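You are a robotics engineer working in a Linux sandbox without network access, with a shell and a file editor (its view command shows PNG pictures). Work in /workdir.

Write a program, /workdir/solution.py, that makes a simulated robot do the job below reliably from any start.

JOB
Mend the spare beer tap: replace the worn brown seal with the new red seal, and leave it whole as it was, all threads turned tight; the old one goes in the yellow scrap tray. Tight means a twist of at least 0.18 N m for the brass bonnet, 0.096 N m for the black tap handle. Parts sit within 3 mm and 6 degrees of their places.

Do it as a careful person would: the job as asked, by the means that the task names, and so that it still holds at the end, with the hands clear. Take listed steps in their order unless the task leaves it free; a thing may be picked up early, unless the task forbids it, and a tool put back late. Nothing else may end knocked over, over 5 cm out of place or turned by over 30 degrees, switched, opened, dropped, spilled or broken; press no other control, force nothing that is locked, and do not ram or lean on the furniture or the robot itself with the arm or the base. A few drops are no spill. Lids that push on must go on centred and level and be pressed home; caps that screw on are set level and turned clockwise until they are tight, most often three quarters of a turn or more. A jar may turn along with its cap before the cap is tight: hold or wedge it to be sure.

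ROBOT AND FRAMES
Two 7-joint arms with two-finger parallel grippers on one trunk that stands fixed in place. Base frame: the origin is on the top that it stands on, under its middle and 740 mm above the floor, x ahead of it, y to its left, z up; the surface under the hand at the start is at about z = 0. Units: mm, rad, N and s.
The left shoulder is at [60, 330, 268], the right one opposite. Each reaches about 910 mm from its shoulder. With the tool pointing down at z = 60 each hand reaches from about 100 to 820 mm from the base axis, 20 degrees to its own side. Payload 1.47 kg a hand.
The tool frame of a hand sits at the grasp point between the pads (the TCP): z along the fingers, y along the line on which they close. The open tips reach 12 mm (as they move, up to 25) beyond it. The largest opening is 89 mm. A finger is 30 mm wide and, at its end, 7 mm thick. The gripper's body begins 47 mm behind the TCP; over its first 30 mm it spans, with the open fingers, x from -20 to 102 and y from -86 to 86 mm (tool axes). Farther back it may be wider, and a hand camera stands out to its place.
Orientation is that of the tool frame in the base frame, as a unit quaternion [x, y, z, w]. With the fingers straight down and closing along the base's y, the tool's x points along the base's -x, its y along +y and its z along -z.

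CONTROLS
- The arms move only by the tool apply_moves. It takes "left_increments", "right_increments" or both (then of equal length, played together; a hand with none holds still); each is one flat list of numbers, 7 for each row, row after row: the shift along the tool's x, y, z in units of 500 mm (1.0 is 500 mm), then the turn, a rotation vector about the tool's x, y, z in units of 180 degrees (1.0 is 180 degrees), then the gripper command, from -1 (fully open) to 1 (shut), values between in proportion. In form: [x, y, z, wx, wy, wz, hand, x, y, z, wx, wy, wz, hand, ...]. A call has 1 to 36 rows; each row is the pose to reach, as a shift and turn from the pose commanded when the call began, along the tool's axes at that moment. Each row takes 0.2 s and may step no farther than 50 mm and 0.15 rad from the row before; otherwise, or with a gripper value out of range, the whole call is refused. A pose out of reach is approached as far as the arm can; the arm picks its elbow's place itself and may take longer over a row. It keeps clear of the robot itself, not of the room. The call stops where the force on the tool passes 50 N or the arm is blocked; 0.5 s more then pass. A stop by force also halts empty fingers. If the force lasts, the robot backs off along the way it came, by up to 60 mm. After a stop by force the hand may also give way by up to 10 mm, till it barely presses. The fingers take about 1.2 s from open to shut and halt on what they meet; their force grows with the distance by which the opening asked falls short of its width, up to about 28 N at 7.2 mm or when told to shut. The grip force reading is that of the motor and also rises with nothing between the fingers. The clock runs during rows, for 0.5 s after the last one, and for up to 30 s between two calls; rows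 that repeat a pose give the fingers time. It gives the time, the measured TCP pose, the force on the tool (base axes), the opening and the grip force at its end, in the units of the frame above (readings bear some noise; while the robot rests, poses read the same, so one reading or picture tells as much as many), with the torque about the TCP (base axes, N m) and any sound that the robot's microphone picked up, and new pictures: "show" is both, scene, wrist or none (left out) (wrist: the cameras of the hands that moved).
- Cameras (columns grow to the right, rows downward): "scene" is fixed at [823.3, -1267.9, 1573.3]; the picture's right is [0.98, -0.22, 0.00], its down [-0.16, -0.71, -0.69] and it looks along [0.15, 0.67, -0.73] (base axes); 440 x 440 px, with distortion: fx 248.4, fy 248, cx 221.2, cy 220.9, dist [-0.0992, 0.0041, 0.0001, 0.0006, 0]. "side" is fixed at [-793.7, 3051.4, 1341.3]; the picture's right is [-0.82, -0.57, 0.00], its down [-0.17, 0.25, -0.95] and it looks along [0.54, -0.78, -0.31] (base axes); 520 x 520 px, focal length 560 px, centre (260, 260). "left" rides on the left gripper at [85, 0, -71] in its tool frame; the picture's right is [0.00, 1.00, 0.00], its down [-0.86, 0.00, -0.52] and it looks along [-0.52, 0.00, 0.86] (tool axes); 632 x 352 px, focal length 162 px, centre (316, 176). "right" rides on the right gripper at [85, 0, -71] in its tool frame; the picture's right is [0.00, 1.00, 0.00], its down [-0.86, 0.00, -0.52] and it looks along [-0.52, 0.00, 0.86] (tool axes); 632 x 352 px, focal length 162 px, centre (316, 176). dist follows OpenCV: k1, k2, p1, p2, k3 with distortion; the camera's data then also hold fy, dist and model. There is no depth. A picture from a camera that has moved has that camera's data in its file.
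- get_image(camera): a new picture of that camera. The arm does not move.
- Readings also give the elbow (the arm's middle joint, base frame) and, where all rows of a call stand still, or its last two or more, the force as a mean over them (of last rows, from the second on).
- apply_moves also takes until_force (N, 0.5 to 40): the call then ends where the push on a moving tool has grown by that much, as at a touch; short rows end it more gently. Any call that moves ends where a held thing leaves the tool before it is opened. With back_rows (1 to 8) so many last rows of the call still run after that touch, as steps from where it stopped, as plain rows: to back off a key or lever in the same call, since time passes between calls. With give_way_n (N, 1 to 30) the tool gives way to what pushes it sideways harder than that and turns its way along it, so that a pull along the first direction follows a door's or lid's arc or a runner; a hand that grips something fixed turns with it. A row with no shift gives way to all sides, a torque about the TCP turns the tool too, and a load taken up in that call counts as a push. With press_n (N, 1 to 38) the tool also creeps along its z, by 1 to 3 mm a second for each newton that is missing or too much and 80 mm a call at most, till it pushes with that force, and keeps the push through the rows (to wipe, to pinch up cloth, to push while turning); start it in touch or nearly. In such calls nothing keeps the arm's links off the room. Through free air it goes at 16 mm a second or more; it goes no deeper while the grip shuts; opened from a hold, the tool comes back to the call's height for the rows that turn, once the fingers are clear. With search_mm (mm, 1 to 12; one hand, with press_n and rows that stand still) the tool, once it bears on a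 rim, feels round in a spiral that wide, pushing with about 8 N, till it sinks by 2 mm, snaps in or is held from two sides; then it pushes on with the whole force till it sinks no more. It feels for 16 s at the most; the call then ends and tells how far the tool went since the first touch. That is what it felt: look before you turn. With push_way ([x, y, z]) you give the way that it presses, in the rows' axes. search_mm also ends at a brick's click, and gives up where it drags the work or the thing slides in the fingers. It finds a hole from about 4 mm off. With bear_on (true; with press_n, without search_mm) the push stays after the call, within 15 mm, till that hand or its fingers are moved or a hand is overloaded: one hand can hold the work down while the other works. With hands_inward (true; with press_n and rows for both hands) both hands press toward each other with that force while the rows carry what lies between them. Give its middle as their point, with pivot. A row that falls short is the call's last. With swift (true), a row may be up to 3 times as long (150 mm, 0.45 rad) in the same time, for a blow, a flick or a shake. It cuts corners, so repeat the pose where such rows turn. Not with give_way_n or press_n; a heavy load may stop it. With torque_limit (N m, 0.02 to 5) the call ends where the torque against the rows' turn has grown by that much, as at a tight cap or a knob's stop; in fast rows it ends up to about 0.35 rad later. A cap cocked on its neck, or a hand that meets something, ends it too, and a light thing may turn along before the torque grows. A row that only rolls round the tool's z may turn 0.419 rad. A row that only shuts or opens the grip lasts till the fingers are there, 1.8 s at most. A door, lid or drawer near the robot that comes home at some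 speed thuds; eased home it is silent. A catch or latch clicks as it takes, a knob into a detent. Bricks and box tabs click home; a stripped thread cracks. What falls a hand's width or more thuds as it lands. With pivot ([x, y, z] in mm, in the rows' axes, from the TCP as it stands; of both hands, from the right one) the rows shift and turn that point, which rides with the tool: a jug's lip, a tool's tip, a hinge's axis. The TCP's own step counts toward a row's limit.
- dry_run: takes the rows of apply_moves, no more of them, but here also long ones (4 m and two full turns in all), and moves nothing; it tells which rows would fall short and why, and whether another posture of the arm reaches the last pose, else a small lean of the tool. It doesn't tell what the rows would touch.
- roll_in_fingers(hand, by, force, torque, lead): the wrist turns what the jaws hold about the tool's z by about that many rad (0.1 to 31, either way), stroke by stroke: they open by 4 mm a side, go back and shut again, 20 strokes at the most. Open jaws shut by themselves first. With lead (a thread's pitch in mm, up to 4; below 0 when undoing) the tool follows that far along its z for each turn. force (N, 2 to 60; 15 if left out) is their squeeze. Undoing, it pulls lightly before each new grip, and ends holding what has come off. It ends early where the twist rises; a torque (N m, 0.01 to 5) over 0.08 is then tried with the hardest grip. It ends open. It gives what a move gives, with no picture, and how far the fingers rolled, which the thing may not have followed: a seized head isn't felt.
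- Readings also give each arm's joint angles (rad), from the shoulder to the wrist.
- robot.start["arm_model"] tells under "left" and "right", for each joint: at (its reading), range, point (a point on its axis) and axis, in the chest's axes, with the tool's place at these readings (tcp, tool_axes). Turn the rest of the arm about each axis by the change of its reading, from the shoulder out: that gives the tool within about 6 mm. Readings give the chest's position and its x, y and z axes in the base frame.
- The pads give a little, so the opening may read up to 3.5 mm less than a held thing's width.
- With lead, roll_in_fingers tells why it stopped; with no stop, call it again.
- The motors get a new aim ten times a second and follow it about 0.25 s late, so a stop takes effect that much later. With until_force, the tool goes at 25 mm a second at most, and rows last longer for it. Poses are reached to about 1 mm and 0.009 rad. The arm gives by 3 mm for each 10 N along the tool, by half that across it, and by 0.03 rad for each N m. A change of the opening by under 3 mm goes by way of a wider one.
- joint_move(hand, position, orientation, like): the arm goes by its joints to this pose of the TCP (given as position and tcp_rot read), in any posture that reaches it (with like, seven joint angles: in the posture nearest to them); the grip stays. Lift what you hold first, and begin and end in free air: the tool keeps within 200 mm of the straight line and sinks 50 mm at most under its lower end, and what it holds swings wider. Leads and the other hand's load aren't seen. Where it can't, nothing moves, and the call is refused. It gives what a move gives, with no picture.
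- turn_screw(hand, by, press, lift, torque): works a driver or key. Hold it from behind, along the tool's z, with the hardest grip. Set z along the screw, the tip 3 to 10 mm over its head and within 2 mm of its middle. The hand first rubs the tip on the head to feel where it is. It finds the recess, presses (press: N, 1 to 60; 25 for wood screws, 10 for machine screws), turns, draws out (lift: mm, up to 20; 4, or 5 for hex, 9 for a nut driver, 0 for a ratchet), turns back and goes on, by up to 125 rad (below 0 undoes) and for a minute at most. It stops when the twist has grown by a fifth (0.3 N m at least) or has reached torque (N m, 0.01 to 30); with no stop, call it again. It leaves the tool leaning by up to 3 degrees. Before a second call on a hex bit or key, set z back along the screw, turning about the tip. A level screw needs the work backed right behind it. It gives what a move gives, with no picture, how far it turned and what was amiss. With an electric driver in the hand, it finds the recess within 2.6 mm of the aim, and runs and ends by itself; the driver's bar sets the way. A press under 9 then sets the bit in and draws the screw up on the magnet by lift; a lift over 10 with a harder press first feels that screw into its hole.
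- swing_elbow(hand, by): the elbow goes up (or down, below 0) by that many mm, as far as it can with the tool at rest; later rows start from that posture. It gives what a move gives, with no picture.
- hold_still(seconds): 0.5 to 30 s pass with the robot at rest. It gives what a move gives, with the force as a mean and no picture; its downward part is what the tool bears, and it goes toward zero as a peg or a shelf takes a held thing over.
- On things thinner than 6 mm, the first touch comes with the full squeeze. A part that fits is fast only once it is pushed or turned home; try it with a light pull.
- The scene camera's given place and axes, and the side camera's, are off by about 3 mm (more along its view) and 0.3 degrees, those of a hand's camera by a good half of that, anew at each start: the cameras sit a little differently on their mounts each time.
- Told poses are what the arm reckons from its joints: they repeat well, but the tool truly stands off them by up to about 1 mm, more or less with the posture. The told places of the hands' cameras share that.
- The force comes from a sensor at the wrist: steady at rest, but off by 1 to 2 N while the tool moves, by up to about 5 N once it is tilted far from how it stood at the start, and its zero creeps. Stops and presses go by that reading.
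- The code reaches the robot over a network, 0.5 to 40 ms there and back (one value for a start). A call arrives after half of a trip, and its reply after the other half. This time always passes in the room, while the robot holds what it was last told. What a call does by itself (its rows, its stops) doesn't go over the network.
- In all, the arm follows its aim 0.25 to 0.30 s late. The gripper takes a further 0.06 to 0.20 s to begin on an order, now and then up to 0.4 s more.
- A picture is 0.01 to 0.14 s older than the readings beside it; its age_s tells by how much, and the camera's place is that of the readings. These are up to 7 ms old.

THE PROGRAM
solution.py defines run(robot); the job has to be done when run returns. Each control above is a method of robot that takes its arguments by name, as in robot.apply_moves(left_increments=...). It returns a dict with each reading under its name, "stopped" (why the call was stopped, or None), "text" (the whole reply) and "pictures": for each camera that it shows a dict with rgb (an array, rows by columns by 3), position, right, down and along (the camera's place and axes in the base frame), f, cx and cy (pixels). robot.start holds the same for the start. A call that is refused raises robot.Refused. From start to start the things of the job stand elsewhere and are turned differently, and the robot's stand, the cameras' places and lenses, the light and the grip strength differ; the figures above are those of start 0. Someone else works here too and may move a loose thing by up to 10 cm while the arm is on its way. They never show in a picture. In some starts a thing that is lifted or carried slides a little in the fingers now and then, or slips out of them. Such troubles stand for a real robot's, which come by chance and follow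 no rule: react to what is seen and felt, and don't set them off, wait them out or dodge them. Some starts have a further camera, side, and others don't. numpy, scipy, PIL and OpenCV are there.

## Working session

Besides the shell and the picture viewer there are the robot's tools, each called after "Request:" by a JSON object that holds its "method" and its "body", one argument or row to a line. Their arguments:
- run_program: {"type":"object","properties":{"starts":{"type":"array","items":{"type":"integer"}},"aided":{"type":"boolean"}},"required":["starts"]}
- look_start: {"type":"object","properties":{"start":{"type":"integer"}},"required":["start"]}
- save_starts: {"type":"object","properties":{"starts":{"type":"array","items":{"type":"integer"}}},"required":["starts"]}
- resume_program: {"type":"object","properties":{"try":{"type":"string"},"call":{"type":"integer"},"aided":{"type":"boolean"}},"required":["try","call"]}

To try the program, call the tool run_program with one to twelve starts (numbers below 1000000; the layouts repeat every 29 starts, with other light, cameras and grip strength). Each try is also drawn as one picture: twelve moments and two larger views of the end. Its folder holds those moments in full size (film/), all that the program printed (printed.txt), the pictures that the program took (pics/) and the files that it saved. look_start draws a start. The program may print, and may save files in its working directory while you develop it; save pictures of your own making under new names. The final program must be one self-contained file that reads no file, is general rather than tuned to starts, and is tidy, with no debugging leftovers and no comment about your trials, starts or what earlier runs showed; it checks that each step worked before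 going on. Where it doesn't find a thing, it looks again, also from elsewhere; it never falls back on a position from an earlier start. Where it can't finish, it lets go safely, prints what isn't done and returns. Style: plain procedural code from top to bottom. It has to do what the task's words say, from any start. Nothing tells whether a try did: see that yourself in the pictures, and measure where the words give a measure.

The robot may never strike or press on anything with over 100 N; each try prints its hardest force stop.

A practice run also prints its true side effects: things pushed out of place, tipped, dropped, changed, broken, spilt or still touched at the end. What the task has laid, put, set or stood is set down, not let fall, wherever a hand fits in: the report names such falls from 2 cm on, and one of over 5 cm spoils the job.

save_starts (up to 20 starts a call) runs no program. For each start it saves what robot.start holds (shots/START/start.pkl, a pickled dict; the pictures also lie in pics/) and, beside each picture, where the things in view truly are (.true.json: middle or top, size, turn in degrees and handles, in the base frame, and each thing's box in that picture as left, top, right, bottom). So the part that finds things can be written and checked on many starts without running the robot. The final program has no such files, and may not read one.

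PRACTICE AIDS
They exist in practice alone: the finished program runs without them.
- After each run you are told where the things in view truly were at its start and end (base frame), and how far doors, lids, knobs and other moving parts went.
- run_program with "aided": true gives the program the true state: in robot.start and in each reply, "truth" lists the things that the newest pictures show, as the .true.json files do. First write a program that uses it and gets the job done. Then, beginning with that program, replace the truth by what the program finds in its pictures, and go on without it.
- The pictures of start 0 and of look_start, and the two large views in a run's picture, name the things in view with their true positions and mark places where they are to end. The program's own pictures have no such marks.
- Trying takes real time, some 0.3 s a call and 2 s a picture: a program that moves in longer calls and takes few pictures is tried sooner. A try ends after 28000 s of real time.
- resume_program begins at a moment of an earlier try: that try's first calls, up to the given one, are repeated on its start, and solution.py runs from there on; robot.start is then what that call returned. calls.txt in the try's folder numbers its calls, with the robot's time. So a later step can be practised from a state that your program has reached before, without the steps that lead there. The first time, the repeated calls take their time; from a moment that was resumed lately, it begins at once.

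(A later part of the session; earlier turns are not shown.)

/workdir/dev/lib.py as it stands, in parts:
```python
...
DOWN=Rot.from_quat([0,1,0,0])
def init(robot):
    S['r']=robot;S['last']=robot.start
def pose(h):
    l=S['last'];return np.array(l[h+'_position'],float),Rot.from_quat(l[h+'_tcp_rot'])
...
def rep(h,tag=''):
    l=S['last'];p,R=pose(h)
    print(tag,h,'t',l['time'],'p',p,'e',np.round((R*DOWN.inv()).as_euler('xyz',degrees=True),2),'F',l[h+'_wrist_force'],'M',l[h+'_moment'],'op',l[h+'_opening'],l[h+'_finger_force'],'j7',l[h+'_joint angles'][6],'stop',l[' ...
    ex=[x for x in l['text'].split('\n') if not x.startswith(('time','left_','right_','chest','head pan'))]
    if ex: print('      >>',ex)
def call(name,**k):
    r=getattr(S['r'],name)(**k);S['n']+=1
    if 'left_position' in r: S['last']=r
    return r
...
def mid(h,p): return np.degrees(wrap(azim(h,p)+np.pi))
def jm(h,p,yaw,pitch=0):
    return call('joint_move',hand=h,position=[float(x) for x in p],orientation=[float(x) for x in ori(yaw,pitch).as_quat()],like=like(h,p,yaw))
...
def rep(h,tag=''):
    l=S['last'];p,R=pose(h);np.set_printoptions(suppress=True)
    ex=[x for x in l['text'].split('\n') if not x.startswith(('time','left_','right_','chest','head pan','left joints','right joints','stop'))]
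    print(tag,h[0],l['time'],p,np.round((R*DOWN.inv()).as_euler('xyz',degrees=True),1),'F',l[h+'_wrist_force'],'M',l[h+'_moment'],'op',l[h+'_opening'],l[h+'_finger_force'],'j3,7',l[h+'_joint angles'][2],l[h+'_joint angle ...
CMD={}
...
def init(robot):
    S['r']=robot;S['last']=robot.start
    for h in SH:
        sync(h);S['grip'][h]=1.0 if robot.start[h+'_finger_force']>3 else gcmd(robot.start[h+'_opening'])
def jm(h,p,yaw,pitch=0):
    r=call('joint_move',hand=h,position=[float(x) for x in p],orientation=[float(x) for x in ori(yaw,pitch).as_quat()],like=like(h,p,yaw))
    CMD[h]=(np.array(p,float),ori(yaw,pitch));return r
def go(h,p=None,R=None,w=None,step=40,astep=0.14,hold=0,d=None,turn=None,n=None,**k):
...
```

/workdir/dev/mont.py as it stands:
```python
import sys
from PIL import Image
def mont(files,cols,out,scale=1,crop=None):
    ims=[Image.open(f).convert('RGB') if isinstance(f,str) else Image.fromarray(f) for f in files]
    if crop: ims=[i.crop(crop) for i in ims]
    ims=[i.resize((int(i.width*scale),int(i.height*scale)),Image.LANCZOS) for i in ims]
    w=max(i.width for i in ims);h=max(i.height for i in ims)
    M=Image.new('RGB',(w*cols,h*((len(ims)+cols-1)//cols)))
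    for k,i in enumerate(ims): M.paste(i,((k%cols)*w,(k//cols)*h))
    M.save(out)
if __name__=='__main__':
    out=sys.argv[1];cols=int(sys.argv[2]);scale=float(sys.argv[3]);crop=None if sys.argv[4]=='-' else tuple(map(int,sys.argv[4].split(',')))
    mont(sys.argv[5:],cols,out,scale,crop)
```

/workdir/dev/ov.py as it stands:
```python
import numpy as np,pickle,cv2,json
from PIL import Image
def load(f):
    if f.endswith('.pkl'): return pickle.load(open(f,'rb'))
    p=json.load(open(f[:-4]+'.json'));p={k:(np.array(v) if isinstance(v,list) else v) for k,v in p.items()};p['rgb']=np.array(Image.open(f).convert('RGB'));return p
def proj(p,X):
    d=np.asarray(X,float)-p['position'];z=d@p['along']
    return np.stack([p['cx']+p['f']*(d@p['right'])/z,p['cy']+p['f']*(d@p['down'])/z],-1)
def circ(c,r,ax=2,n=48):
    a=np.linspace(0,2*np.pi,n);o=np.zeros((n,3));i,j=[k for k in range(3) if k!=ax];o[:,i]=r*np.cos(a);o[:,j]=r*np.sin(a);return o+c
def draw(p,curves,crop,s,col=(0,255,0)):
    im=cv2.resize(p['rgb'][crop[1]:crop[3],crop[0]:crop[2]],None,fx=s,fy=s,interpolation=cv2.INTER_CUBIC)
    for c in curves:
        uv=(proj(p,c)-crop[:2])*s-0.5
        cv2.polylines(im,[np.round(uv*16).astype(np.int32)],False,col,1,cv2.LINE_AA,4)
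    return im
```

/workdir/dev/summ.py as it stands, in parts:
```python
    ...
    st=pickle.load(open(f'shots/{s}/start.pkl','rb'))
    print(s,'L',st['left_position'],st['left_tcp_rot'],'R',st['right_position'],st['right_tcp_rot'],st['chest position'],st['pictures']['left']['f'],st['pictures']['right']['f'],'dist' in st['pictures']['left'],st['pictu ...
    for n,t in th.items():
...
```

View /workdir/view/a.png

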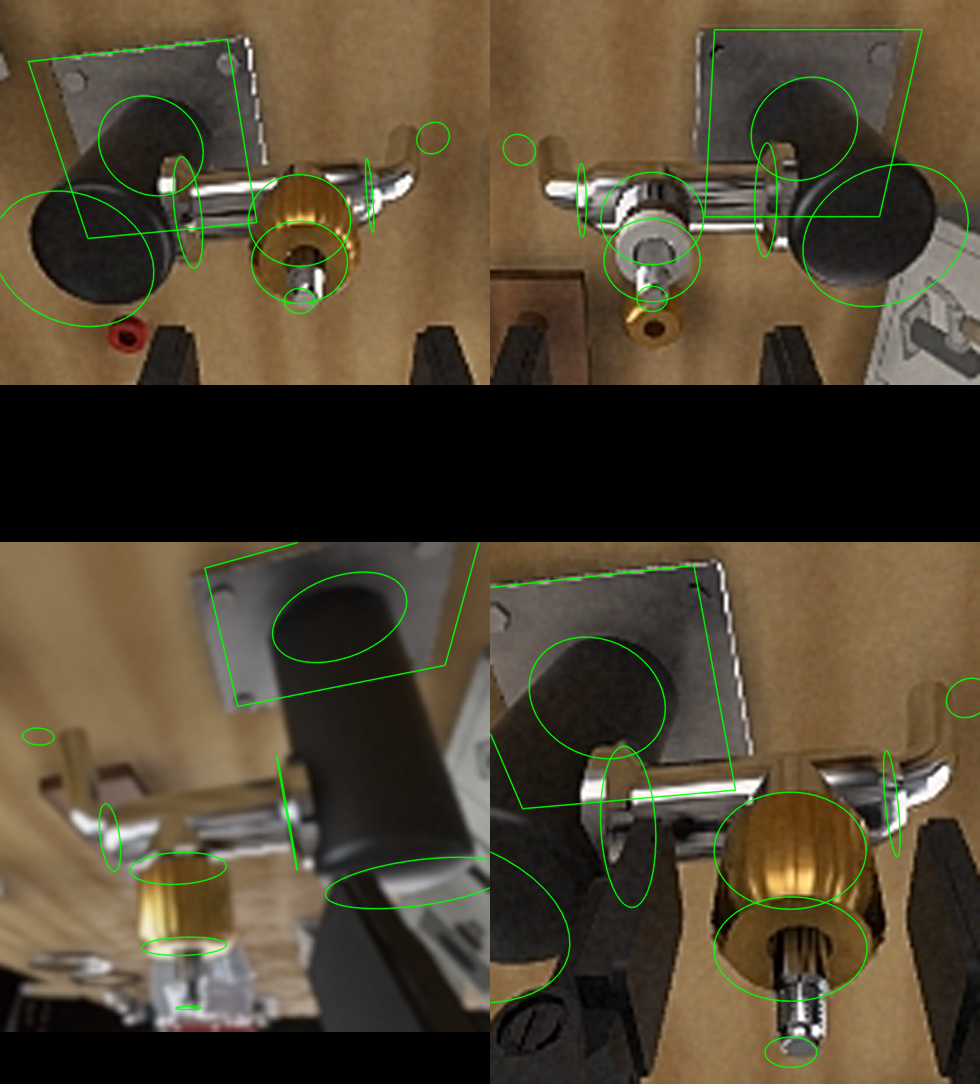

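View /workdir/runs/008_start24/film.png

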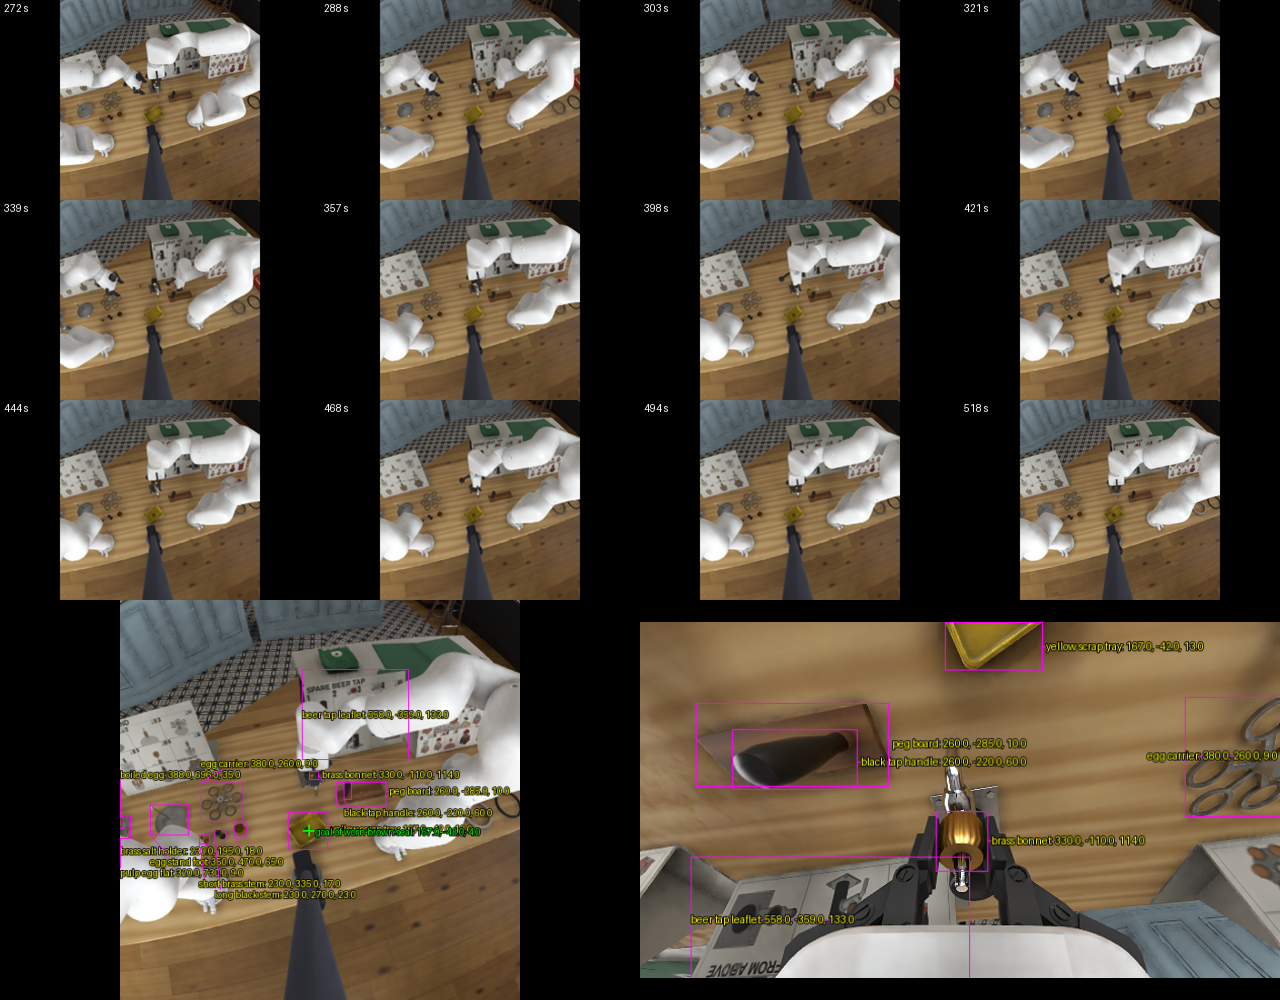

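```bash
cd /workdir && cat > dev/t2.py <<'E'
import sys;sys.path.insert(0,'dev')
from ov import *
import glob
from scipy.ndimage import map_coordinates
def truth(s):
    th={}
    for f in glob.glob(f'shots/{s}/pics/*.true.json'):
        for t in json.load(open(f))['things']: th[t['name']]=t
    return th
def samp(im,p,X):
    uv=proj(p,X)-0.5;ok=(uv[:,0]>0)&(uv[:,0]<631)&(uv[:,1]>0)&(uv[:,1]<200)
    return np.stack([map_coordinates(im[...,k],[uv[ok,1],uv[ok,0]],order=1) for k in range(3)],-1)
if __name__=='__main__':
  D={k:[] for k in('table','seal','tray','board','bonnet','handle','column')};meds=[]
  for s in range(29):
    st=pickle.load(open(f'shots/{s}/start.pkl','rb'));th=truth(s);c=np.array(th['brass bonnet']['centre'])*[1,1,0]
    for h in('left','right'):
        p=st['pictures'][h];L=np.log(cv2.GaussianBlur(p['rgb'].astype(np.float32),(0,0),0.7)+8)
        g=np.array([[x,y+p['position'][1],0] for x in range(120,450,8) for y in range(-300,300,8)])
        med=np.median(samp(L,p,g),0);meds.append(np.exp(med)-8);L=L-med
        F=np.stack([L[...,1],L[...,0]-L[...,1],L[...,2]-L[...,1]],-1)
        D['table'].append(samp(F,p,np.array([c+[x,y,0] for x in list(range(-25,60,4))+list(range(-160,-115,4)) for y in range(-200,-120,4)])))
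        D['seal'].append(samp(F,p,circ(np.array(th['new red seal']['centre'])+[0,0,4],7,n=8)))
        D['tray'].append(samp(F,p,circ(np.array(th['scrap tray']['top']),25,n=12)))
        D['board'].append(samp(F,p,np.array([c+[x-70,y-175,12] for x in range(-24,25,6) for y in range(-80,80,10)])))
        D['bonnet'].append(samp(F,p,circ(c+[0,0,112],13,n=12)))
        D['handle'].append(samp(F,p,np.array([c+[0,0,z] for z in range(170,225,5)])))
        D['column'].append(samp(F,p,circ(c+[65,0,105],10,n=12)))
  np.set_printoptions(precision=2,suppress=True,linewidth=200)
  print(np.percentile(meds,[0,50,100],axis=0).T)
  for k,v in D.items():
    v=np.concatenate(v);print(k,*np.percentile(v,[1,10,50,90,99],axis=0).T)
E
python3 dev/t2.py
```

```text
[[ 81.47 127.71 166.15]
 [ 65.75 105.2  135.32]
 [ 41.14  69.27  97.67]]
table [-1.19 -0.28  0.04  0.17  0.25] [-0.18 -0.04 -0.01  0.03  0.04] [-0.06 -0.03  0.02  0.05  0.36]
seal [-1.67 -1.11 -0.69 -0.42 -0.13] [-0.05  0.33  0.58  0.78  1.01] [-0.02  0.03  0.09  0.2   0.28]
tray [-0.3  -0.2  -0.03  0.14  0.28] [-0.06 -0.03 -0.01  0.    0.02] [-1.04 -0.94 -0.81 -0.69 -0.59]
board [-0.69 -0.58 -0.43 -0.25 -0.16] [0.03 0.08 0.11 0.14 0.16] [-0.04 -0.01  0.04  0.12  0.19]
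bonnet [-0.96 -0.68 -0.4   0.01  0.35] [-0.08 -0.03  0.05  0.16  0.22] [-0.71 -0.46 -0.14  0.1   0.21]
handle [-1.3  -1.18 -1.05 -0.91 -0.79] [-0.21 -0.19 -0.09 -0.04  0.  ] [0.03 0.13 0.24 0.37 0.4 ]
column [-1.28 -1.19 -1.1  -1.   -0.9 ] [-0.23 -0.21 -0.19 -0.16 -0.15] [0.31 0.33 0.36 0.39 0.41]
```

```bash
cd /workdir && cat > dev/e9.py <<'E'
def yawof(name):
    r=call('get_image',camera='right')
    return [(t['centre'],t['yaw'],t['foot_top_z'],t['tilt']) for t in r['truth'] if name in t['name']]
def yw(): return np.round((pose('right')[1]*DOWN.inv()).as_euler('xyz',degrees=True)[2],1)
def run(robot):
    init(robot)
    h='right';c=np.array([329.7,-110.1]);m=mid(h,c)
    go(h,w=44);go(h,d=[0,0,100]);jm(h,[259.7,-220,230],-90);go(h,[259.7,-220,130]);go(h,[259.7,-220,92],until_force=3,hold=1);go(h,w=0);go(h,d=[0,0,170])
    jm(h,[340,-300,260],-90);go(h,[340,-300,100]);go(h,[340,-300,70],until_force=2,step=1);rep(h,'table');go(h,w=42);go(h,d=[0,0,70],step=10);print(yawof('handle'));call('hold_still',seconds=10);print(yawof('handle'))
    go(h,[340,-300,80],until_force=3,hold=1);go(h,w=0);go(h,d=[0,0,180]);print(yawof('handle'))
    jm(h,[*c,260],m);go(h,turn=-np.radians(140),n=8)
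    for off in (3,2,1.5,1,0.5,0):
        go(h,[c[0]+off,c[1],234],hold=1);go(h,d=[0,0,-20],until_force=3,step=1);rep(h,f'off {off}');print(yawof('handle'))
        if off:go(h,d=[0,0,10])
    for k in range(6):
        p=CMD[h][0].copy();R=CMD[h][1]
        r=go(h,turn=np.radians(280),press_n=4,torque_limit=0.06);rep(h,' turn');print(yawof('handle'))
        if r['stopped']:break
        CMD[h]=(np.array([*p[:2],pose(h)[0][2]-1.2]),R*Rot.from_rotvec([0,0,np.radians(280)]))
        go(h,d=[0,0,3.5],hold=2);rep(h,'pull');go(h,d=[0,0,-2.3])
        go(h,w=42);go(h,turn=-np.radians(280),n=12);go(h,w=0);rep(h,'grip')
    go(h,w=42);go(h,d=[0,0,60]);jm(h,[*c,280],m+60);go(h,[*c,218],step=10,hold=1);go(h,w=0)
    for i in range(20):
        r=go(h,turn=np.radians(2 if i<10 else 4) if i else 0,hold=1)
        ms=[r[h+'_moment'][2]];ex=[x for x in r['text'].split('\n') if not x.startswith(('time','left_','right_','chest','head pan','left joints','right joints','stops'))]
        for j in range(2): ms.append(call('hold_still',seconds=0.5)[h+'_moment'][2])
        print(i,yw(),ms,yawof('handle')[0][1],r[h+'_opening'],ex)
E
cat dev/lib.py dev/e9.py > solution.py
```

```text
(no output)
```

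Request:
{"method": "resume_program", "body": {
  "try": "runs/008_start24",
  "call": 295,
  "aided": true
}}

```text
start 24: the program ran to its end; ended at 709 s after 152 calls; force stops 0; side effects: tap grip is still touched; picture: runs/011_start24/film.png
truly, at the start (base frame, mm): new red seal middle [446.0, 2.0, 4.0], turned -149.0 degrees; brass bonnet middle [330.0, -110.0, 114.0], turned -90.0 degrees; black tap handle middle [330.0, -110.0, 186.0], turned -90.0 degrees; scrap tray top [167.0, -42.0, 4.0], turned -71.0 degrees; brass salt holder middle [230.0, 195.0, 18.0], turned -90.0 degrees; yellow scrap tray middle [167.0, -42.0, 13.0], turned -71.0 degrees; peg board middle [260.0, -285.0, 10.0], turned -90.0 degrees; beer tap leaflet middle [558.0, -359.0, 133.0], turned -90.0 degrees; long black stem middle [230.0, 270.0, 23.0], turned -90.0 degrees; egg carrier middle [380.0, 260.0, 9.0], turned -90.0 degrees
truly, at the end (base frame, mm): brass bonnet middle [330.0, -110.0, 114.0], turned -86.0 degrees; black tap handle middle [330.0, -110.0, 186.0], turned -175.0 degrees; worn brown seal middle [167.0, -42.0, 8.0], turned 90.0 degrees; scrap tray top [167.0, -42.0, 4.0], turned -71.0 degrees; yellow scrap tray middle [167.0, -42.0, 13.0], turned -71.0 degrees; peg board middle [259.0, -285.0, 10.0], turned -90.0 degrees; blue salt shaker middle [230.0, 605.0, 32.0], turned -90.0 degrees; egg stand foot middle [350.0, 470.0, 65.0], turned -90.0 degrees; boiled egg middle [388.0, 696.0, 35.0], turned -90.0 degrees; beer tap leaflet middle [558.0, -359.0, 133.0], turned -90.0 degrees; pulp egg flat middle [320.0, 730.0, 9.0], turned -90.0 degrees; brass salt holder middle [230.0, 195.0, 18.0], turned -90.0 degrees; short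 brass stem middle [230.0, 335.0, 17.0], turned -90.0 degrees; long black stem middle [230.0, 270.0, 23.0], turned -90.0 degrees; egg carrier middle [380.0, 260.0, 9.0], turned -90.0 degrees; egg stand leaflet middle [619.0, 470.0, 133.0], turned -90.0 degrees
tool changed by as mu 
[([330.0, -110.0, 190.0], -175.0, [142.0, 238.0], 0)]
 turn r 596.9 [ 329.6 -109.5  220.7] [-0.   0.2 78.8] F [-0.9, -0.3, 2.5] M [-0.08, -0.01, -0.01] op 26.7 27.7 j3,7 0.438 2.272  
[([330.0, -110.0, 189.0], -95.0, [141.0, 237.0], 0)]
pull r 598.0 [ 329.6 -109.6  220.7] [-0.   0.2 79. ] F [1.0, 1.1, -5.6] M [-0.03, -0.04, -0.04] op 26.7 28.1 j3,7 0.436 2.269  
grip r 604.2 [ 330.  -110.2  220.4] [ 0.2  0.  -0.8] F [-0.4, 0.1, -0.1] M [-0.06, -0.03, -0.01] op 26.7 28.0 j3,7 -0.309 -2.323  
 turn r 611.8 [ 329.6 -109.5  219.4] [ 0.2  0.  79. ] F [-1.5, -1.1, 4.3] M [-0.07, 0.05, 0.0] op 26.7 27.7 j3,7 0.49 2.241  
[([330.0, -110.0, 188.0], -15.0, [140.0, 236.0], 0)]
pull r 612.9 [ 329.5 -109.5  219.4] [ 0.1 -0.1 79.1] F [1.1, 1.2, -4.6] M [0.03, -0.09, -0.03] op 26.7 27.4 j3,7 0.49 2.239  
grip r 619.1 [ 330.3 -110.   218.9] [ 0.   0.  -0.7] F [-0.7, 0.2, 0.1] M [0.0, -0.02, -0.02] op 26.7 27.6 j3,7 -0.264 -2.342  
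 turn r 626.6 [ 329.9 -109.7  217.9] [ 0.1 -0.2 79.4] F [-1.1, 1.8, 3.3] M [-0.1, -0.01, 0.0] op 26.7 27.5 j3,7 0.522 2.217  
[([330.0, -110.0, 187.0], 65.0, [139.0, 235.0], 0)]
pull r 627.8 [ 329.8 -109.7  217.9] [ 0.  -0.3 79.4] F [1.6, 3.7, -0.2] M [-0.04, -0.08, -0.02] op 26.7 28.1 j3,7 0.522 2.215  
grip r 634.0 [ 330.  -110.   217.1] [-0.   0.1 -0.7] F [-0.6, -0.2, -0.2] M [-0.05, -0.04, -0.03] op 26.7 28.2 j3,7 -0.211 -2.365  
 turn r 640.4 [ 329.3 -109.7  216.3] [  0.1   0.  136. ] F [-1.4, 0.1, 0.4] M [-0.04, -0.08, -0.11] op 26.7 28.3 j3,7 0.407 1.29 stopped in row 30 (right hand): the torque grew by the amount asked; t 
[([330.0, -110.0, 186.0], -158.0, [138.0, 234.0], 0)]
0 -80.8 [-0.03, -0.01, 0.04] -158.0 26.7 []
1 -82.6 [0.09, 0.09, 0.09] -160.0 26.7 []
2 -84.6 [0.09, 0.08, 0.08] -162.0 26.7 []
3 -86.7 [0.12, 0.1, 0.09] -164.0 26.7 []
4 -88.5 [0.12, 0.08, 0.08] -166.0 26.7 []
5 -90.6 [0.14, 0.12, 0.08] -168.0 26.7 []
6 -92.6 [0.14, 0.13, 0.11] -169.0 26.7 []
7 -94.5 [0.13, 0.1, 0.08] -171.0 26.7 []
8 -96.5 [0.16, 0.13, 0.1] -173.0 26.7 []
9 -98.6 [0.15, 0.13, 0.13] -175.0 26.7 []
10 -102.2 [0.42, 0.39, 0.4] -175.0 26.7 []
11 -106.3 [0.35, 0.34, 0.32] -175.0 26.7 []
12 -110.4 [0.34, 0.33, 0.32] -175.0 26.7 []
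13 -114.2 [0.43, 0.42, 0.35] -175.0 26.7 []
14 -118.2 [0.41, 0.38, 0.4] -175.0 26.7 []
15 -122.0 [0.34, 0.35, 0.32] -175.0 26.7 []
16 -126.3 [0.3, 0.26, 0.22] -175.0 26.7 []
17 -129.9 [0.36, 0.37, 0.31] -175.0 26.4 []
18 -134.2 [0.45, 0.43, 0.43] -175.0 26.7 []
19 -138.1 [0.4, 0.36, 0.36] -175.0 26.7 []
```

```bash
cd /workdir; d=$(ls -d runs/*|tail -1); cat $d/printed.txt | cut -c1-130  | head -26
```

```text
table r 536.3 [ 340.2 -299.9   80.4] [  0.    0.2 -90. ] F [-0.3, 0.2, 0.0] M [-0.04, -0.05, -0.02] op 26.7 27.6 j3,7 -0.035 -1.45
[([341.0, -300.0, 48.0], 96.0, [0.0, 96.0], 0)]
[([341.0, -300.0, 48.0], 96.0, [0.0, 96.0], 0)]
[([340.0, -300.0, 228.0], 96.0, [179.0, 276.0], 1)]
off 3 r 564.9 [ 332.9 -110.1  226.5] [-0.   0.1 -0.9] F [-0.1, 0.3, -0.2] M [-0.06, 0.01, -0.01] op 26.7 28.1 j3,7 -0.391 -2.292 s
[([333.0, -110.0, 195.0], -175.0, [147.0, 243.0], 1)]
off 2 r 569.5 [ 330.7 -110.2  224.8] [-0.1  0.2 -0.9] F [-1.0, -0.2, -0.4] M [-0.05, 0.06, -0.02] op 26.7 27.9 j3,7 -0.386 -2.29 s
[([331.0, -110.0, 193.0], -175.0, [145.0, 242.0], 1)]
off 1.5 r 574.2 [ 331.2 -110.2  225.2] [-0.1  0.2 -0.9] F [-0.8, 0.0, -0.5] M [-0.07, 0.08, -0.02] op 26.7 27.9 j3,7 -0.386 -2.292
[([331.0, -110.0, 194.0], -175.0, [146.0, 242.0], 1)]
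off 1 r 578.9 [ 331.5 -109.8  225.3] [-0.1  0.2 -0.9] F [-0.8, 0.2, -0.6] M [-0.11, 0.08, -0.02] op 26.7 28.0 j3,7 -0.382 -2.293 s
[([331.0, -110.0, 194.0], -175.0, [146.0, 242.0], 0)]
off 0.5 r 584.1 [ 330.1 -110.   221.5] [-0.2  0.1 -0.9] F [0.1, -0.3, -1.3] M [-0.13, -0.03, -0.01] op 26.7 28.5 j3,7 -0.379 -2.29
[([330.0, -110.0, 190.0], -175.0, [142.0, 238.0], 0)]
off 0 r 589.3 [ 330.2 -110.   221.6] [-0.1  0.1 -0.9] F [0.1, 0.1, -0.3] M [-0.09, 0.01, -0.01] op 26.7 27.3 j3,7 -0.377 -2.292 st
[([330.0, -110.0, 190.0], -175.0, [142.0, 238.0], 0)]
 turn r 596.9 [ 329.6 -109.5  220.7] [-0.   0.2 78.8] F [-0.9, -0.3, 2.5] M [-0.08, -0.01, -0.01] op 26.7 27.7 j3,7 0.438 2.272  
[([330.0, -110.0, 189.0], -95.0, [141.0, 237.0], 0)]
pull r 598.0 [ 329.6 -109.6  220.7] [-0.   0.2 79. ] F [1.0, 1.1, -5.6] M [-0.03, -0.04, -0.04] op 26.7 28.1 j3,7 0.436 2.269  
grip r 604.2 [ 330.  -110.2  220.4] [ 0.2  0.  -0.8] F [-0.4, 0.1, -0.1] M [-0.06, -0.03, -0.01] op 26.7 28.0 j3,7 -0.309 -2.323  
 turn r 611.8 [ 329.6 -109.5  219.4] [ 0.2  0.  79. ] F [-1.5, -1.1, 4.3] M [-0.07, 0.05, 0.0] op 26.7 27.7 j3,7 0.49 2.241  
[([330.0, -110.0, 188.0], -15.0, [140.0, 236.0], 0)]
pull r 612.9 [ 329.5 -109.5  219.4] [ 0.1 -0.1 79.1] F [1.1, 1.2, -4.6] M [0.03, -0.09, -0.03] op 26.7 27.4 j3,7 0.49 2.239  
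grip r 619.1 [ 330.3 -110.   218.9] [ 0.   0.  -0.7] F [-0.7, 0.2, 0.1] M [0.0, -0.02, -0.02] op 26.7 27.6 j3,7 -0.264 -2.342  
 turn r 626.6 [ 329.9 -109.7  217.9] [ 0.1 -0.2 79.4] F [-1.1, 1.8, 3.3] M [-0.1, -0.01, 0.0] op 26.7 27.5 j3,7 0.522 2.217  
[([330.0, -110.0, 187.0], 65.0, [139.0, 235.0], 0)]
```

```bash
cd /workdir && cat > dev/t3.py <<'E'
import sys;sys.path.insert(0,'dev')
from ov import *
from mont import mont
from scipy.ndimage import map_coordinates
p=load('runs/003_start24/tap3.pkl');g=p['rgb'][...,0].astype(float)
for z in range(140,236,5):
    xs=np.arange(-18,18.01,0.1);uv=proj(p,np.array([[330+x,-110,z] for x in xs]))-0.5
    v=map_coordinates(g,[uv[:,1],uv[:,0]],order=3);d=np.gradient(v);l=xs[np.argmin(d[:150])];r=xs[210+np.argmax(d[210:])]
    print(z-138,round((r-l)/2,1),round((r+l)/2,1),end=' | ')
H=[(0,8.5),(15,8.5),(15,9.2),(30,9.6),(60,12.6),(74,13.5),(88,13),(94,11.6),(96,10)]
B=[(0,16),(2,17),(23,17),(27,14.5),(27,6.3)]
R=[(0,11),(8,11),(8,5.7),(0,5.7)]
def cs(c,P):return [circ(np.array(c,float)+[0,0,z],r) for z,r in P]
L=[('003_start24/tap3',(330,-110,138),H,(276,150,356,270)),('003_start24/tap1',(330,-110,138),H,(276,150,356,270)),('006_start24/h4',(260,-220,12),H,(276,110,356,230)),]
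ims=[draw(load(f'runs/{f}.pkl'),cs(c,P),cr,4) for f,c,P,cr in L]
L=[('006_start24/b3',(330.4,-110,168.5),B,(286,178,346,250)),('007_start24/c5',(330,-110,166.2),R,(291,185,341,235)),('007_start24/c6',(340,-290,0),R,(291,155,341,205))]
ims+=[draw(load(f'runs/{f}.pkl'),cs(c,P),cr,5.3 if P is B else 6.4) for f,c,P,cr in L]
mont(ims,3,'view/a.png')
E
python3 dev/t3.py
```

```text
2 9.0 -2.0 | 7 9.1 -1.9 | 12 8.9 -1.8 | 17 8.9 -1.7 | 22 8.7 -1.7 | 27 8.5 -1.8 | 32 9.6 -1.6 | 37 9.8 -1.6 | 42 10.7 -1.8 | 47 11.3 -2.3 | 52 11.8 -2.0 | 57 12.8 -1.8 | 62 12.8 -1.9 | 67 15.4 0.3 | 72 13.3 -1.7 | 77 13.1 -1.8 | 82 13.1 -1.6 | 87 12.0 -2.3 | 92 11.2 -1.7 | 97 5.2 1.5 | 
```

View /workdir/view/a.png

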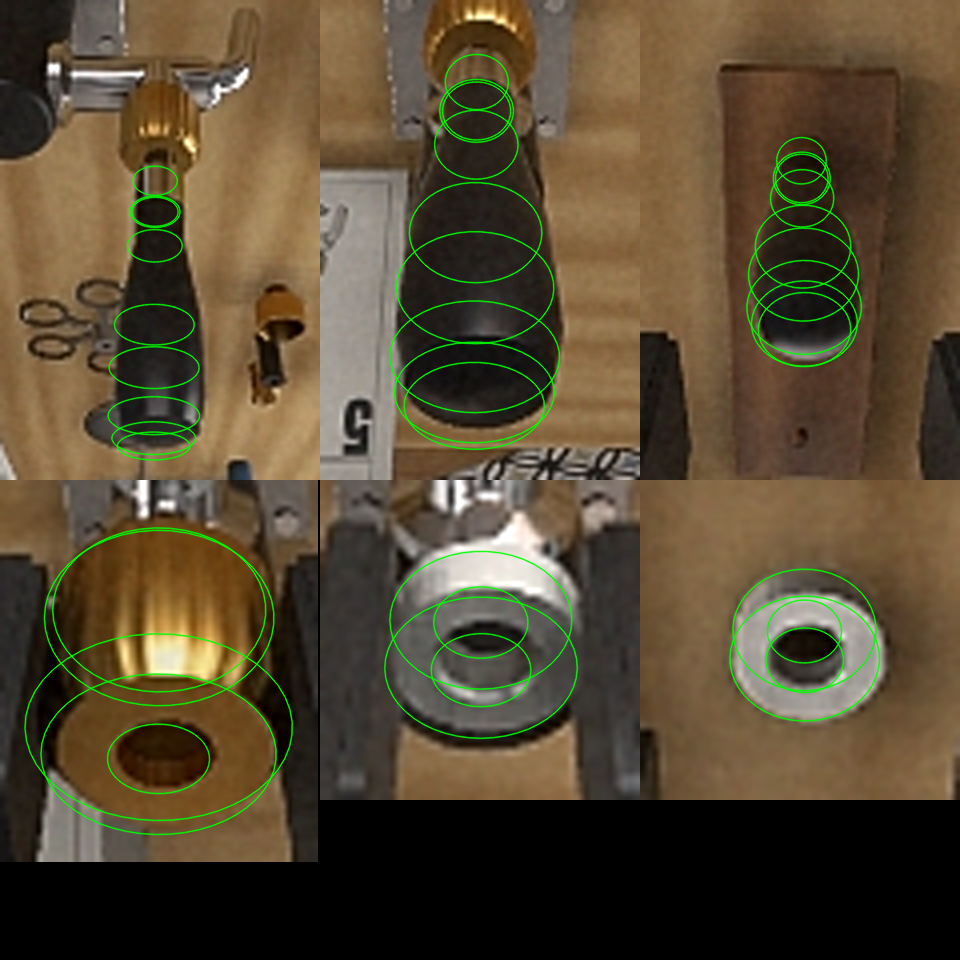

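```bash
mkdir -p /workdir/src && cd /workdir/src && cat > 10_head.py <<'E'
"""Mend the spare beer tap.

The tap's stem carries, from the bottom up, a seal, a white washer, the brass
bonnet and the black handle. One hand takes them off and stands them on the
table, lays the worn seal in the scrap tray, and builds the stack up again on
the new seal. Lengths are in mm, angles in rad, places in the base frame.
"""
from types import SimpleNamespace

import cv2
import numpy as np
from scipy import ndimage, optimize
from scipy.spatial.transform import Rotation

HANDS = ("right", "left")
UP = np.array([0.0, 0.0, 1.0])
FULL_OPENING = 88.7
FINGER_REACH = 25.0         # from the TCP to the finger tips
FINGER_ROOM = 13.0          # the jaws open this much wider than a part
TRAVEL_HEIGHT = 290.0

PITCH = 1.5                 # of both threads
THREAD_LENGTH = 4.5
STROKE = np.radians(285)    # one turn of the wrist between two grips
STEM_TOP = 147.0
TRAY_SIZE = (120.0, 90.0, 26.0)
TRAY_FLOOR = 4.0

# seat: height of the part's foot on the tap; grip: height of the TCP over that foot;
# outline: (height, radius) from the foot up; twist: what a thread is turned to (N m).
RING = dict(width=22.0, height=8.0, grip=26.6, bore=5.7, outline=[(0, 11), (8, 11)])
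PARTS = {
    "handle": dict(width=26.7, height=96.0, grip=78.0, seat=138.0, bore=0.0, twist=0.22,
                   outline=[(0, 9), (14, 9), (27, 8.8), (57, 12.6), (74, 13.4), (86, 12.6), (93, 11), (96, 8)]),
    "bonnet": dict(width=33.0, height=27.0, grip=30.0, seat=101.0, bore=6.3, twist=0.36,
                   outline=[(0, 16), (2, 17), (23, 17), (27, 13.5)]),
    "washer": dict(RING, seat=116.0),
    "worn seal": dict(RING, seat=108.0),
    "new seal": dict(RING, seat=108.0),
}

CELL = 4.0                  # of the map of the table
MAP_X = np.arange(0.0, 720.0, CELL)
MAP_Y = np.arange(-900.0, 900.0, CELL)
MAP_LEVELS = np.array([0.0, 12.0, 30.0, 50.0, 70.0, 100.0, 140.0, 190.0])
TALLEST = 270.0

job = SimpleNamespace()     # all that is known of the robot and the table


class Unfinished(Exception):
    """The job cannot go on."""


class Setback(Exception):
    """A step went wrong in a way that allows another try."""


E
cat > 20_arm.py <<'E'
# ---------------------------------------------------------------- the arms

def at_height(place, height):
    return np.array([place[0], place[1], height], float)


def apart(one, other):
    """Distance as seen from above."""
    return np.linalg.norm(np.asarray(one)[..., :2] - np.asarray(other)[..., :2], axis=-1)


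def pointing(yaw, lean=0.0):
    """Fingers down, leant about the line on which they close, then turned about the vertical."""
    return Rotation.from_euler("ZY", [yaw, np.pi - lean])


def easy_yaw(hand, place):
    """The yaw at which the wrist is in the middle of its range."""
    shoulder = job.arms[hand]["point"][0]
    return np.arctan2(shoulder[1] - place[1], shoulder[0] - place[0])


def arm_chain(hand, joints):
    """Tool position and axes, and each joint's point and axis, at these joint angles."""
    arm = job.arms[hand]
    turn, shift = np.eye(3), job.chest
    points, axes = [], []
    for point, axis, change in zip(arm["point"], arm["axis"], joints - arm["at"]):
        points.append(turn @ point + shift)
        axes.append(turn @ axis)
        step = cv2.Rodrigues(axes[-1] * change)[0]
        turn, shift = step @ turn, step @ (shift - points[-1]) + points[-1]
    return turn @ arm["tcp"] + shift, turn @ arm["tool_axes"].T, np.array(points), np.array(axes)


def posture(hand, position, rotation):
    """Elbow-up joint angles for a pose, well within the joints' ranges, or None."""
    arm = job.arms[hand]
    outward = position - arm["point"][0]
    joints = np.array([np.arctan2(outward[1], outward[0]) * arm["axis"][0][2], -0.1, 0, 2.2, 0, 1.04, 0])
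    moving = [0, 1, 3, 4, 5, 6]
    for _ in range(30):
        tcp, tool_axes, points, axes = arm_chain(hand, joints)
        turn = Rotation.from_matrix(rotation.as_matrix() @ tool_axes.T).as_rotvec()
        miss = np.r_[(position - tcp) / 300, turn]
        if np.abs(miss).max() < 2e-3:
            joints[6] = (joints[6] + np.pi) % (2 * np.pi) - np.pi
            spare = np.minimum(joints - arm["range"][:, 0], arm["range"][:, 1] - joints)
            easy = spare.min() > 0.1 and spare[6] > 0.3 and joints[3] > 0.8 and joints[5] > 0.15
            return joints if easy else None
        jacobian = np.c_[np.cross(axes, tcp - points) / 300, axes][moving].T
        step = np.linalg.solve(jacobian.T @ jacobian + 1e-3 * np.eye(6), jacobian.T @ miss)
        joints[moving] += step / max(1.0, np.abs(step[:5]).max() / 0.3)
    return None


def measured(hand):
    return np.array(job.reading[hand + "_position"], float), Rotation.from_quat(job.reading[hand + "_tcp_rot"])


def tcp_height(hand):
    return job.reading[hand + "_position"][2]


def opening(hand):
    return job.reading[hand + "_opening"]


def check_hold(hand):
    """Raise a Setback if the part that the hand held has left it."""
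    part = job.held[hand]
    if part and opening(hand) < job.held_width - 6:
        job.held[hand] = None
        job.places[part] = at_height(measured(hand)[0], 0)
        raise Setback(f"the {part} slipped out of the fingers")


def move(hand, position=None, roll=0.0, pace=40.0, roll_pace=0.145, rest=0, **limits):
    """Go straight to a position while rolling about the tool's z, by so much a row.

    Returns whether one of the limits (until_force, torque_limit) ended the move.
    """
    start, rotation = job.aims[hand]
    way = np.zeros(3) if position is None else position - start
    steps = int(np.clip(np.ceil(max(np.linalg.norm(way) / pace, abs(roll) / roll_pace)), 1, 36 - rest))
    whole = np.r_[rotation.inv().apply(way) / 500, 0, 0, roll / np.pi]
    shares = np.minimum(np.arange(1, steps + rest + 1) / steps, 1)
    rows = np.c_[np.outer(shares, whole), np.full(len(shares), job.grips[hand])]
    job.reading = job.robot.apply_moves(**{hand + "_increments": rows.ravel().tolist()}, **limits)
    stop = job.reading["stopped"] or ""
    touched = "as much as was asked" in stop
    twisted = "torque grew" in stop
    fell_short = "out of reach" in job.reading["text"]
    if touched and not roll:
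        job.aims[hand] = start + way * ((measured(hand)[0] - start) @ way) / max(way @ way, 1e-9), rotation
    elif stop or fell_short:
        job.aims[hand] = measured(hand)
    else:
        job.aims[hand] = start + way, rotation * Rotation.from_rotvec(roll * UP)
    if fell_short or (stop and not touched and not twisted):
        job.reading = job.robot.hold_still(seconds=1.0)
        check_hold(hand)
        raise Setback(stop or f"the {hand} hand could not reach")
    check_hold(hand)
    return touched or twisted


def move_to_height(hand, height, **how):
    return move(hand, at_height(job.aims[hand][0], height), **how)


def rise(hand, by, **how):
    return move(hand, job.aims[hand][0] + by * UP, **how)


def set_jaws(hand, width):
    job.grips[hand] = float(np.clip(1 - 2 * width / FULL_OPENING, -1, 1))
    move(hand)


def shut_on(hand, width):
    """Shut the jaws and tell whether they met something of that width."""
    set_jaws(hand, 0)
    if opening(hand) > width + 2:
        move(hand, rest=2)
    return width - 3.5 < opening(hand) < width + 2


def hold(hand, part):
    job.held[hand], job.held_width = part, opening(hand)
    job.places.pop(part, None)


def release(hand):
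    job.held[hand] = None
    width = opening(hand) + FINGER_ROOM
    set_jaws(hand, width)
    if opening(hand) < width - 2:
        move(hand, rest=2)


def withdraw(hand):
    """Back out along the fingers, then go up to the height for travelling."""
    position, rotation = job.aims[hand]
    if position[2] < TRAVEL_HEIGHT - 5:
        if rotation.apply(UP)[2] > -0.99 and position[2] < 120:
            move(hand, position + rotation.apply(UP) * (120 - position[2]) / rotation.apply(UP)[2], pace=25)
        move_to_height(hand, TRAVEL_HEIGHT, pace=30)


def swing_to(hand, position, rotation):
    """Go by the joints to a pose high over the table. Returns whether the arm could."""
    joints = posture(hand, position, rotation)
    if joints is None:
        return False
    withdraw(hand)
    try:
        job.reading = job.robot.joint_move(hand=hand, position=position.tolist(),
                                           orientation=rotation.as_quat().tolist(), like=joints.tolist())
    except job.robot.Refused:
        return False
    stop = job.reading["stopped"]
    job.aims[hand] = measured(hand) if stop else (position, rotation)
    if stop:
        job.reading = job.robot.hold_still(seconds=1.0)
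    check_hold(hand)
    if stop:
        raise Setback(stop)
    return True


def stand_aside(hand):
    """Take a hand out of the other one's way, to its own side."""
    shoulder = job.arms[hand]["point"][0]
    place = at_height(shoulder + [110, np.sign(shoulder[1]) * 320, 0], 400)
    if hand not in job.aside and swing_to(hand, place, pointing(easy_yaw(hand, place))):
        job.aside.add(hand)


def lead_in(position, rotation):
    """The point from which a leaning hand goes along its fingers to a low position."""
    fingers = rotation.apply(UP)
    return position + fingers * max(120 - position[2], 0) / fingers[2]


def travel(hand, position, rotation):
    """Go over the table to above a pose. Returns whether the arm could."""
    stand_aside(HANDS[1 - HANDS.index(hand)])
    job.aside.discard(hand)
    return swing_to(hand, at_height(lead_in(position, rotation), max(position[2], TRAVEL_HEIGHT)), rotation)


def can_descend(hand, waypoints):
    start, rotation = job.aims[hand]
    rows = [np.r_[rotation.inv().apply(point - start) / 500, 0, 0, 0, job.grips[hand]] for point in waypoints]
    reply = job.robot.dry_run(**{hand + "_increments": np.ravel(rows).tolist()})
    return "short by" not in reply["text"]


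def approach(hand, position, rotation, short):
    """Come to so far short of a pose on the table, minding a touch. Returns whether the way was free."""
    entry = lead_in(position, rotation)
    if not (travel(hand, position, rotation) and can_descend(hand, [entry, position])):
        return False
    fingers = rotation.apply(UP)
    near = position - short * fingers
    if near[2] < entry[2] and fingers[2] > -0.99:
        move(hand, entry + 40 * UP, pace=30)
        if move(hand, entry, pace=5, until_force=4):
            return False
    else:
        move(hand, at_height(near, max(near[2] + 25, 130)), pace=30)
    return not move(hand, near, pace=5, rest=1, until_force=4)


E
cat > 30_see.py <<'E'
# ---------------------------------------------------------------- pictures

def project(view, points):
    """Column and row of base-frame points; far outside the picture for points behind the camera."""
    local = (np.asarray(points, float) - view.position) @ view.axes.T
    depth = local[..., 2:]
    return np.where(depth > 1, view.centre + view.focal * local[..., :2] / np.maximum(depth, 1), -1e4)


def on_plane(view, pixels, height):
    """Where the rays through these pixels meet a level plane."""
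    flat = (np.asarray(pixels, float) - view.centre) / view.focal
    rays = flat @ view.axes[:2] + view.axes[2]
    return view.position + rays * (height - view.position[2]) / np.minimum(rays[..., 2:], -1e-3)


def marked(mask, pixels):
    """The mask's value at these pixels; False outside the picture."""
    columns, rows = np.moveaxis(np.rint(pixels).astype(int), -1, 0)
    inside = (columns >= 0) & (columns < mask.shape[1]) & (rows >= 0) & (rows < mask.shape[0])
    return inside & mask[np.where(inside, rows, 0), np.where(inside, columns, 0)]


def gripper_boxes(width):
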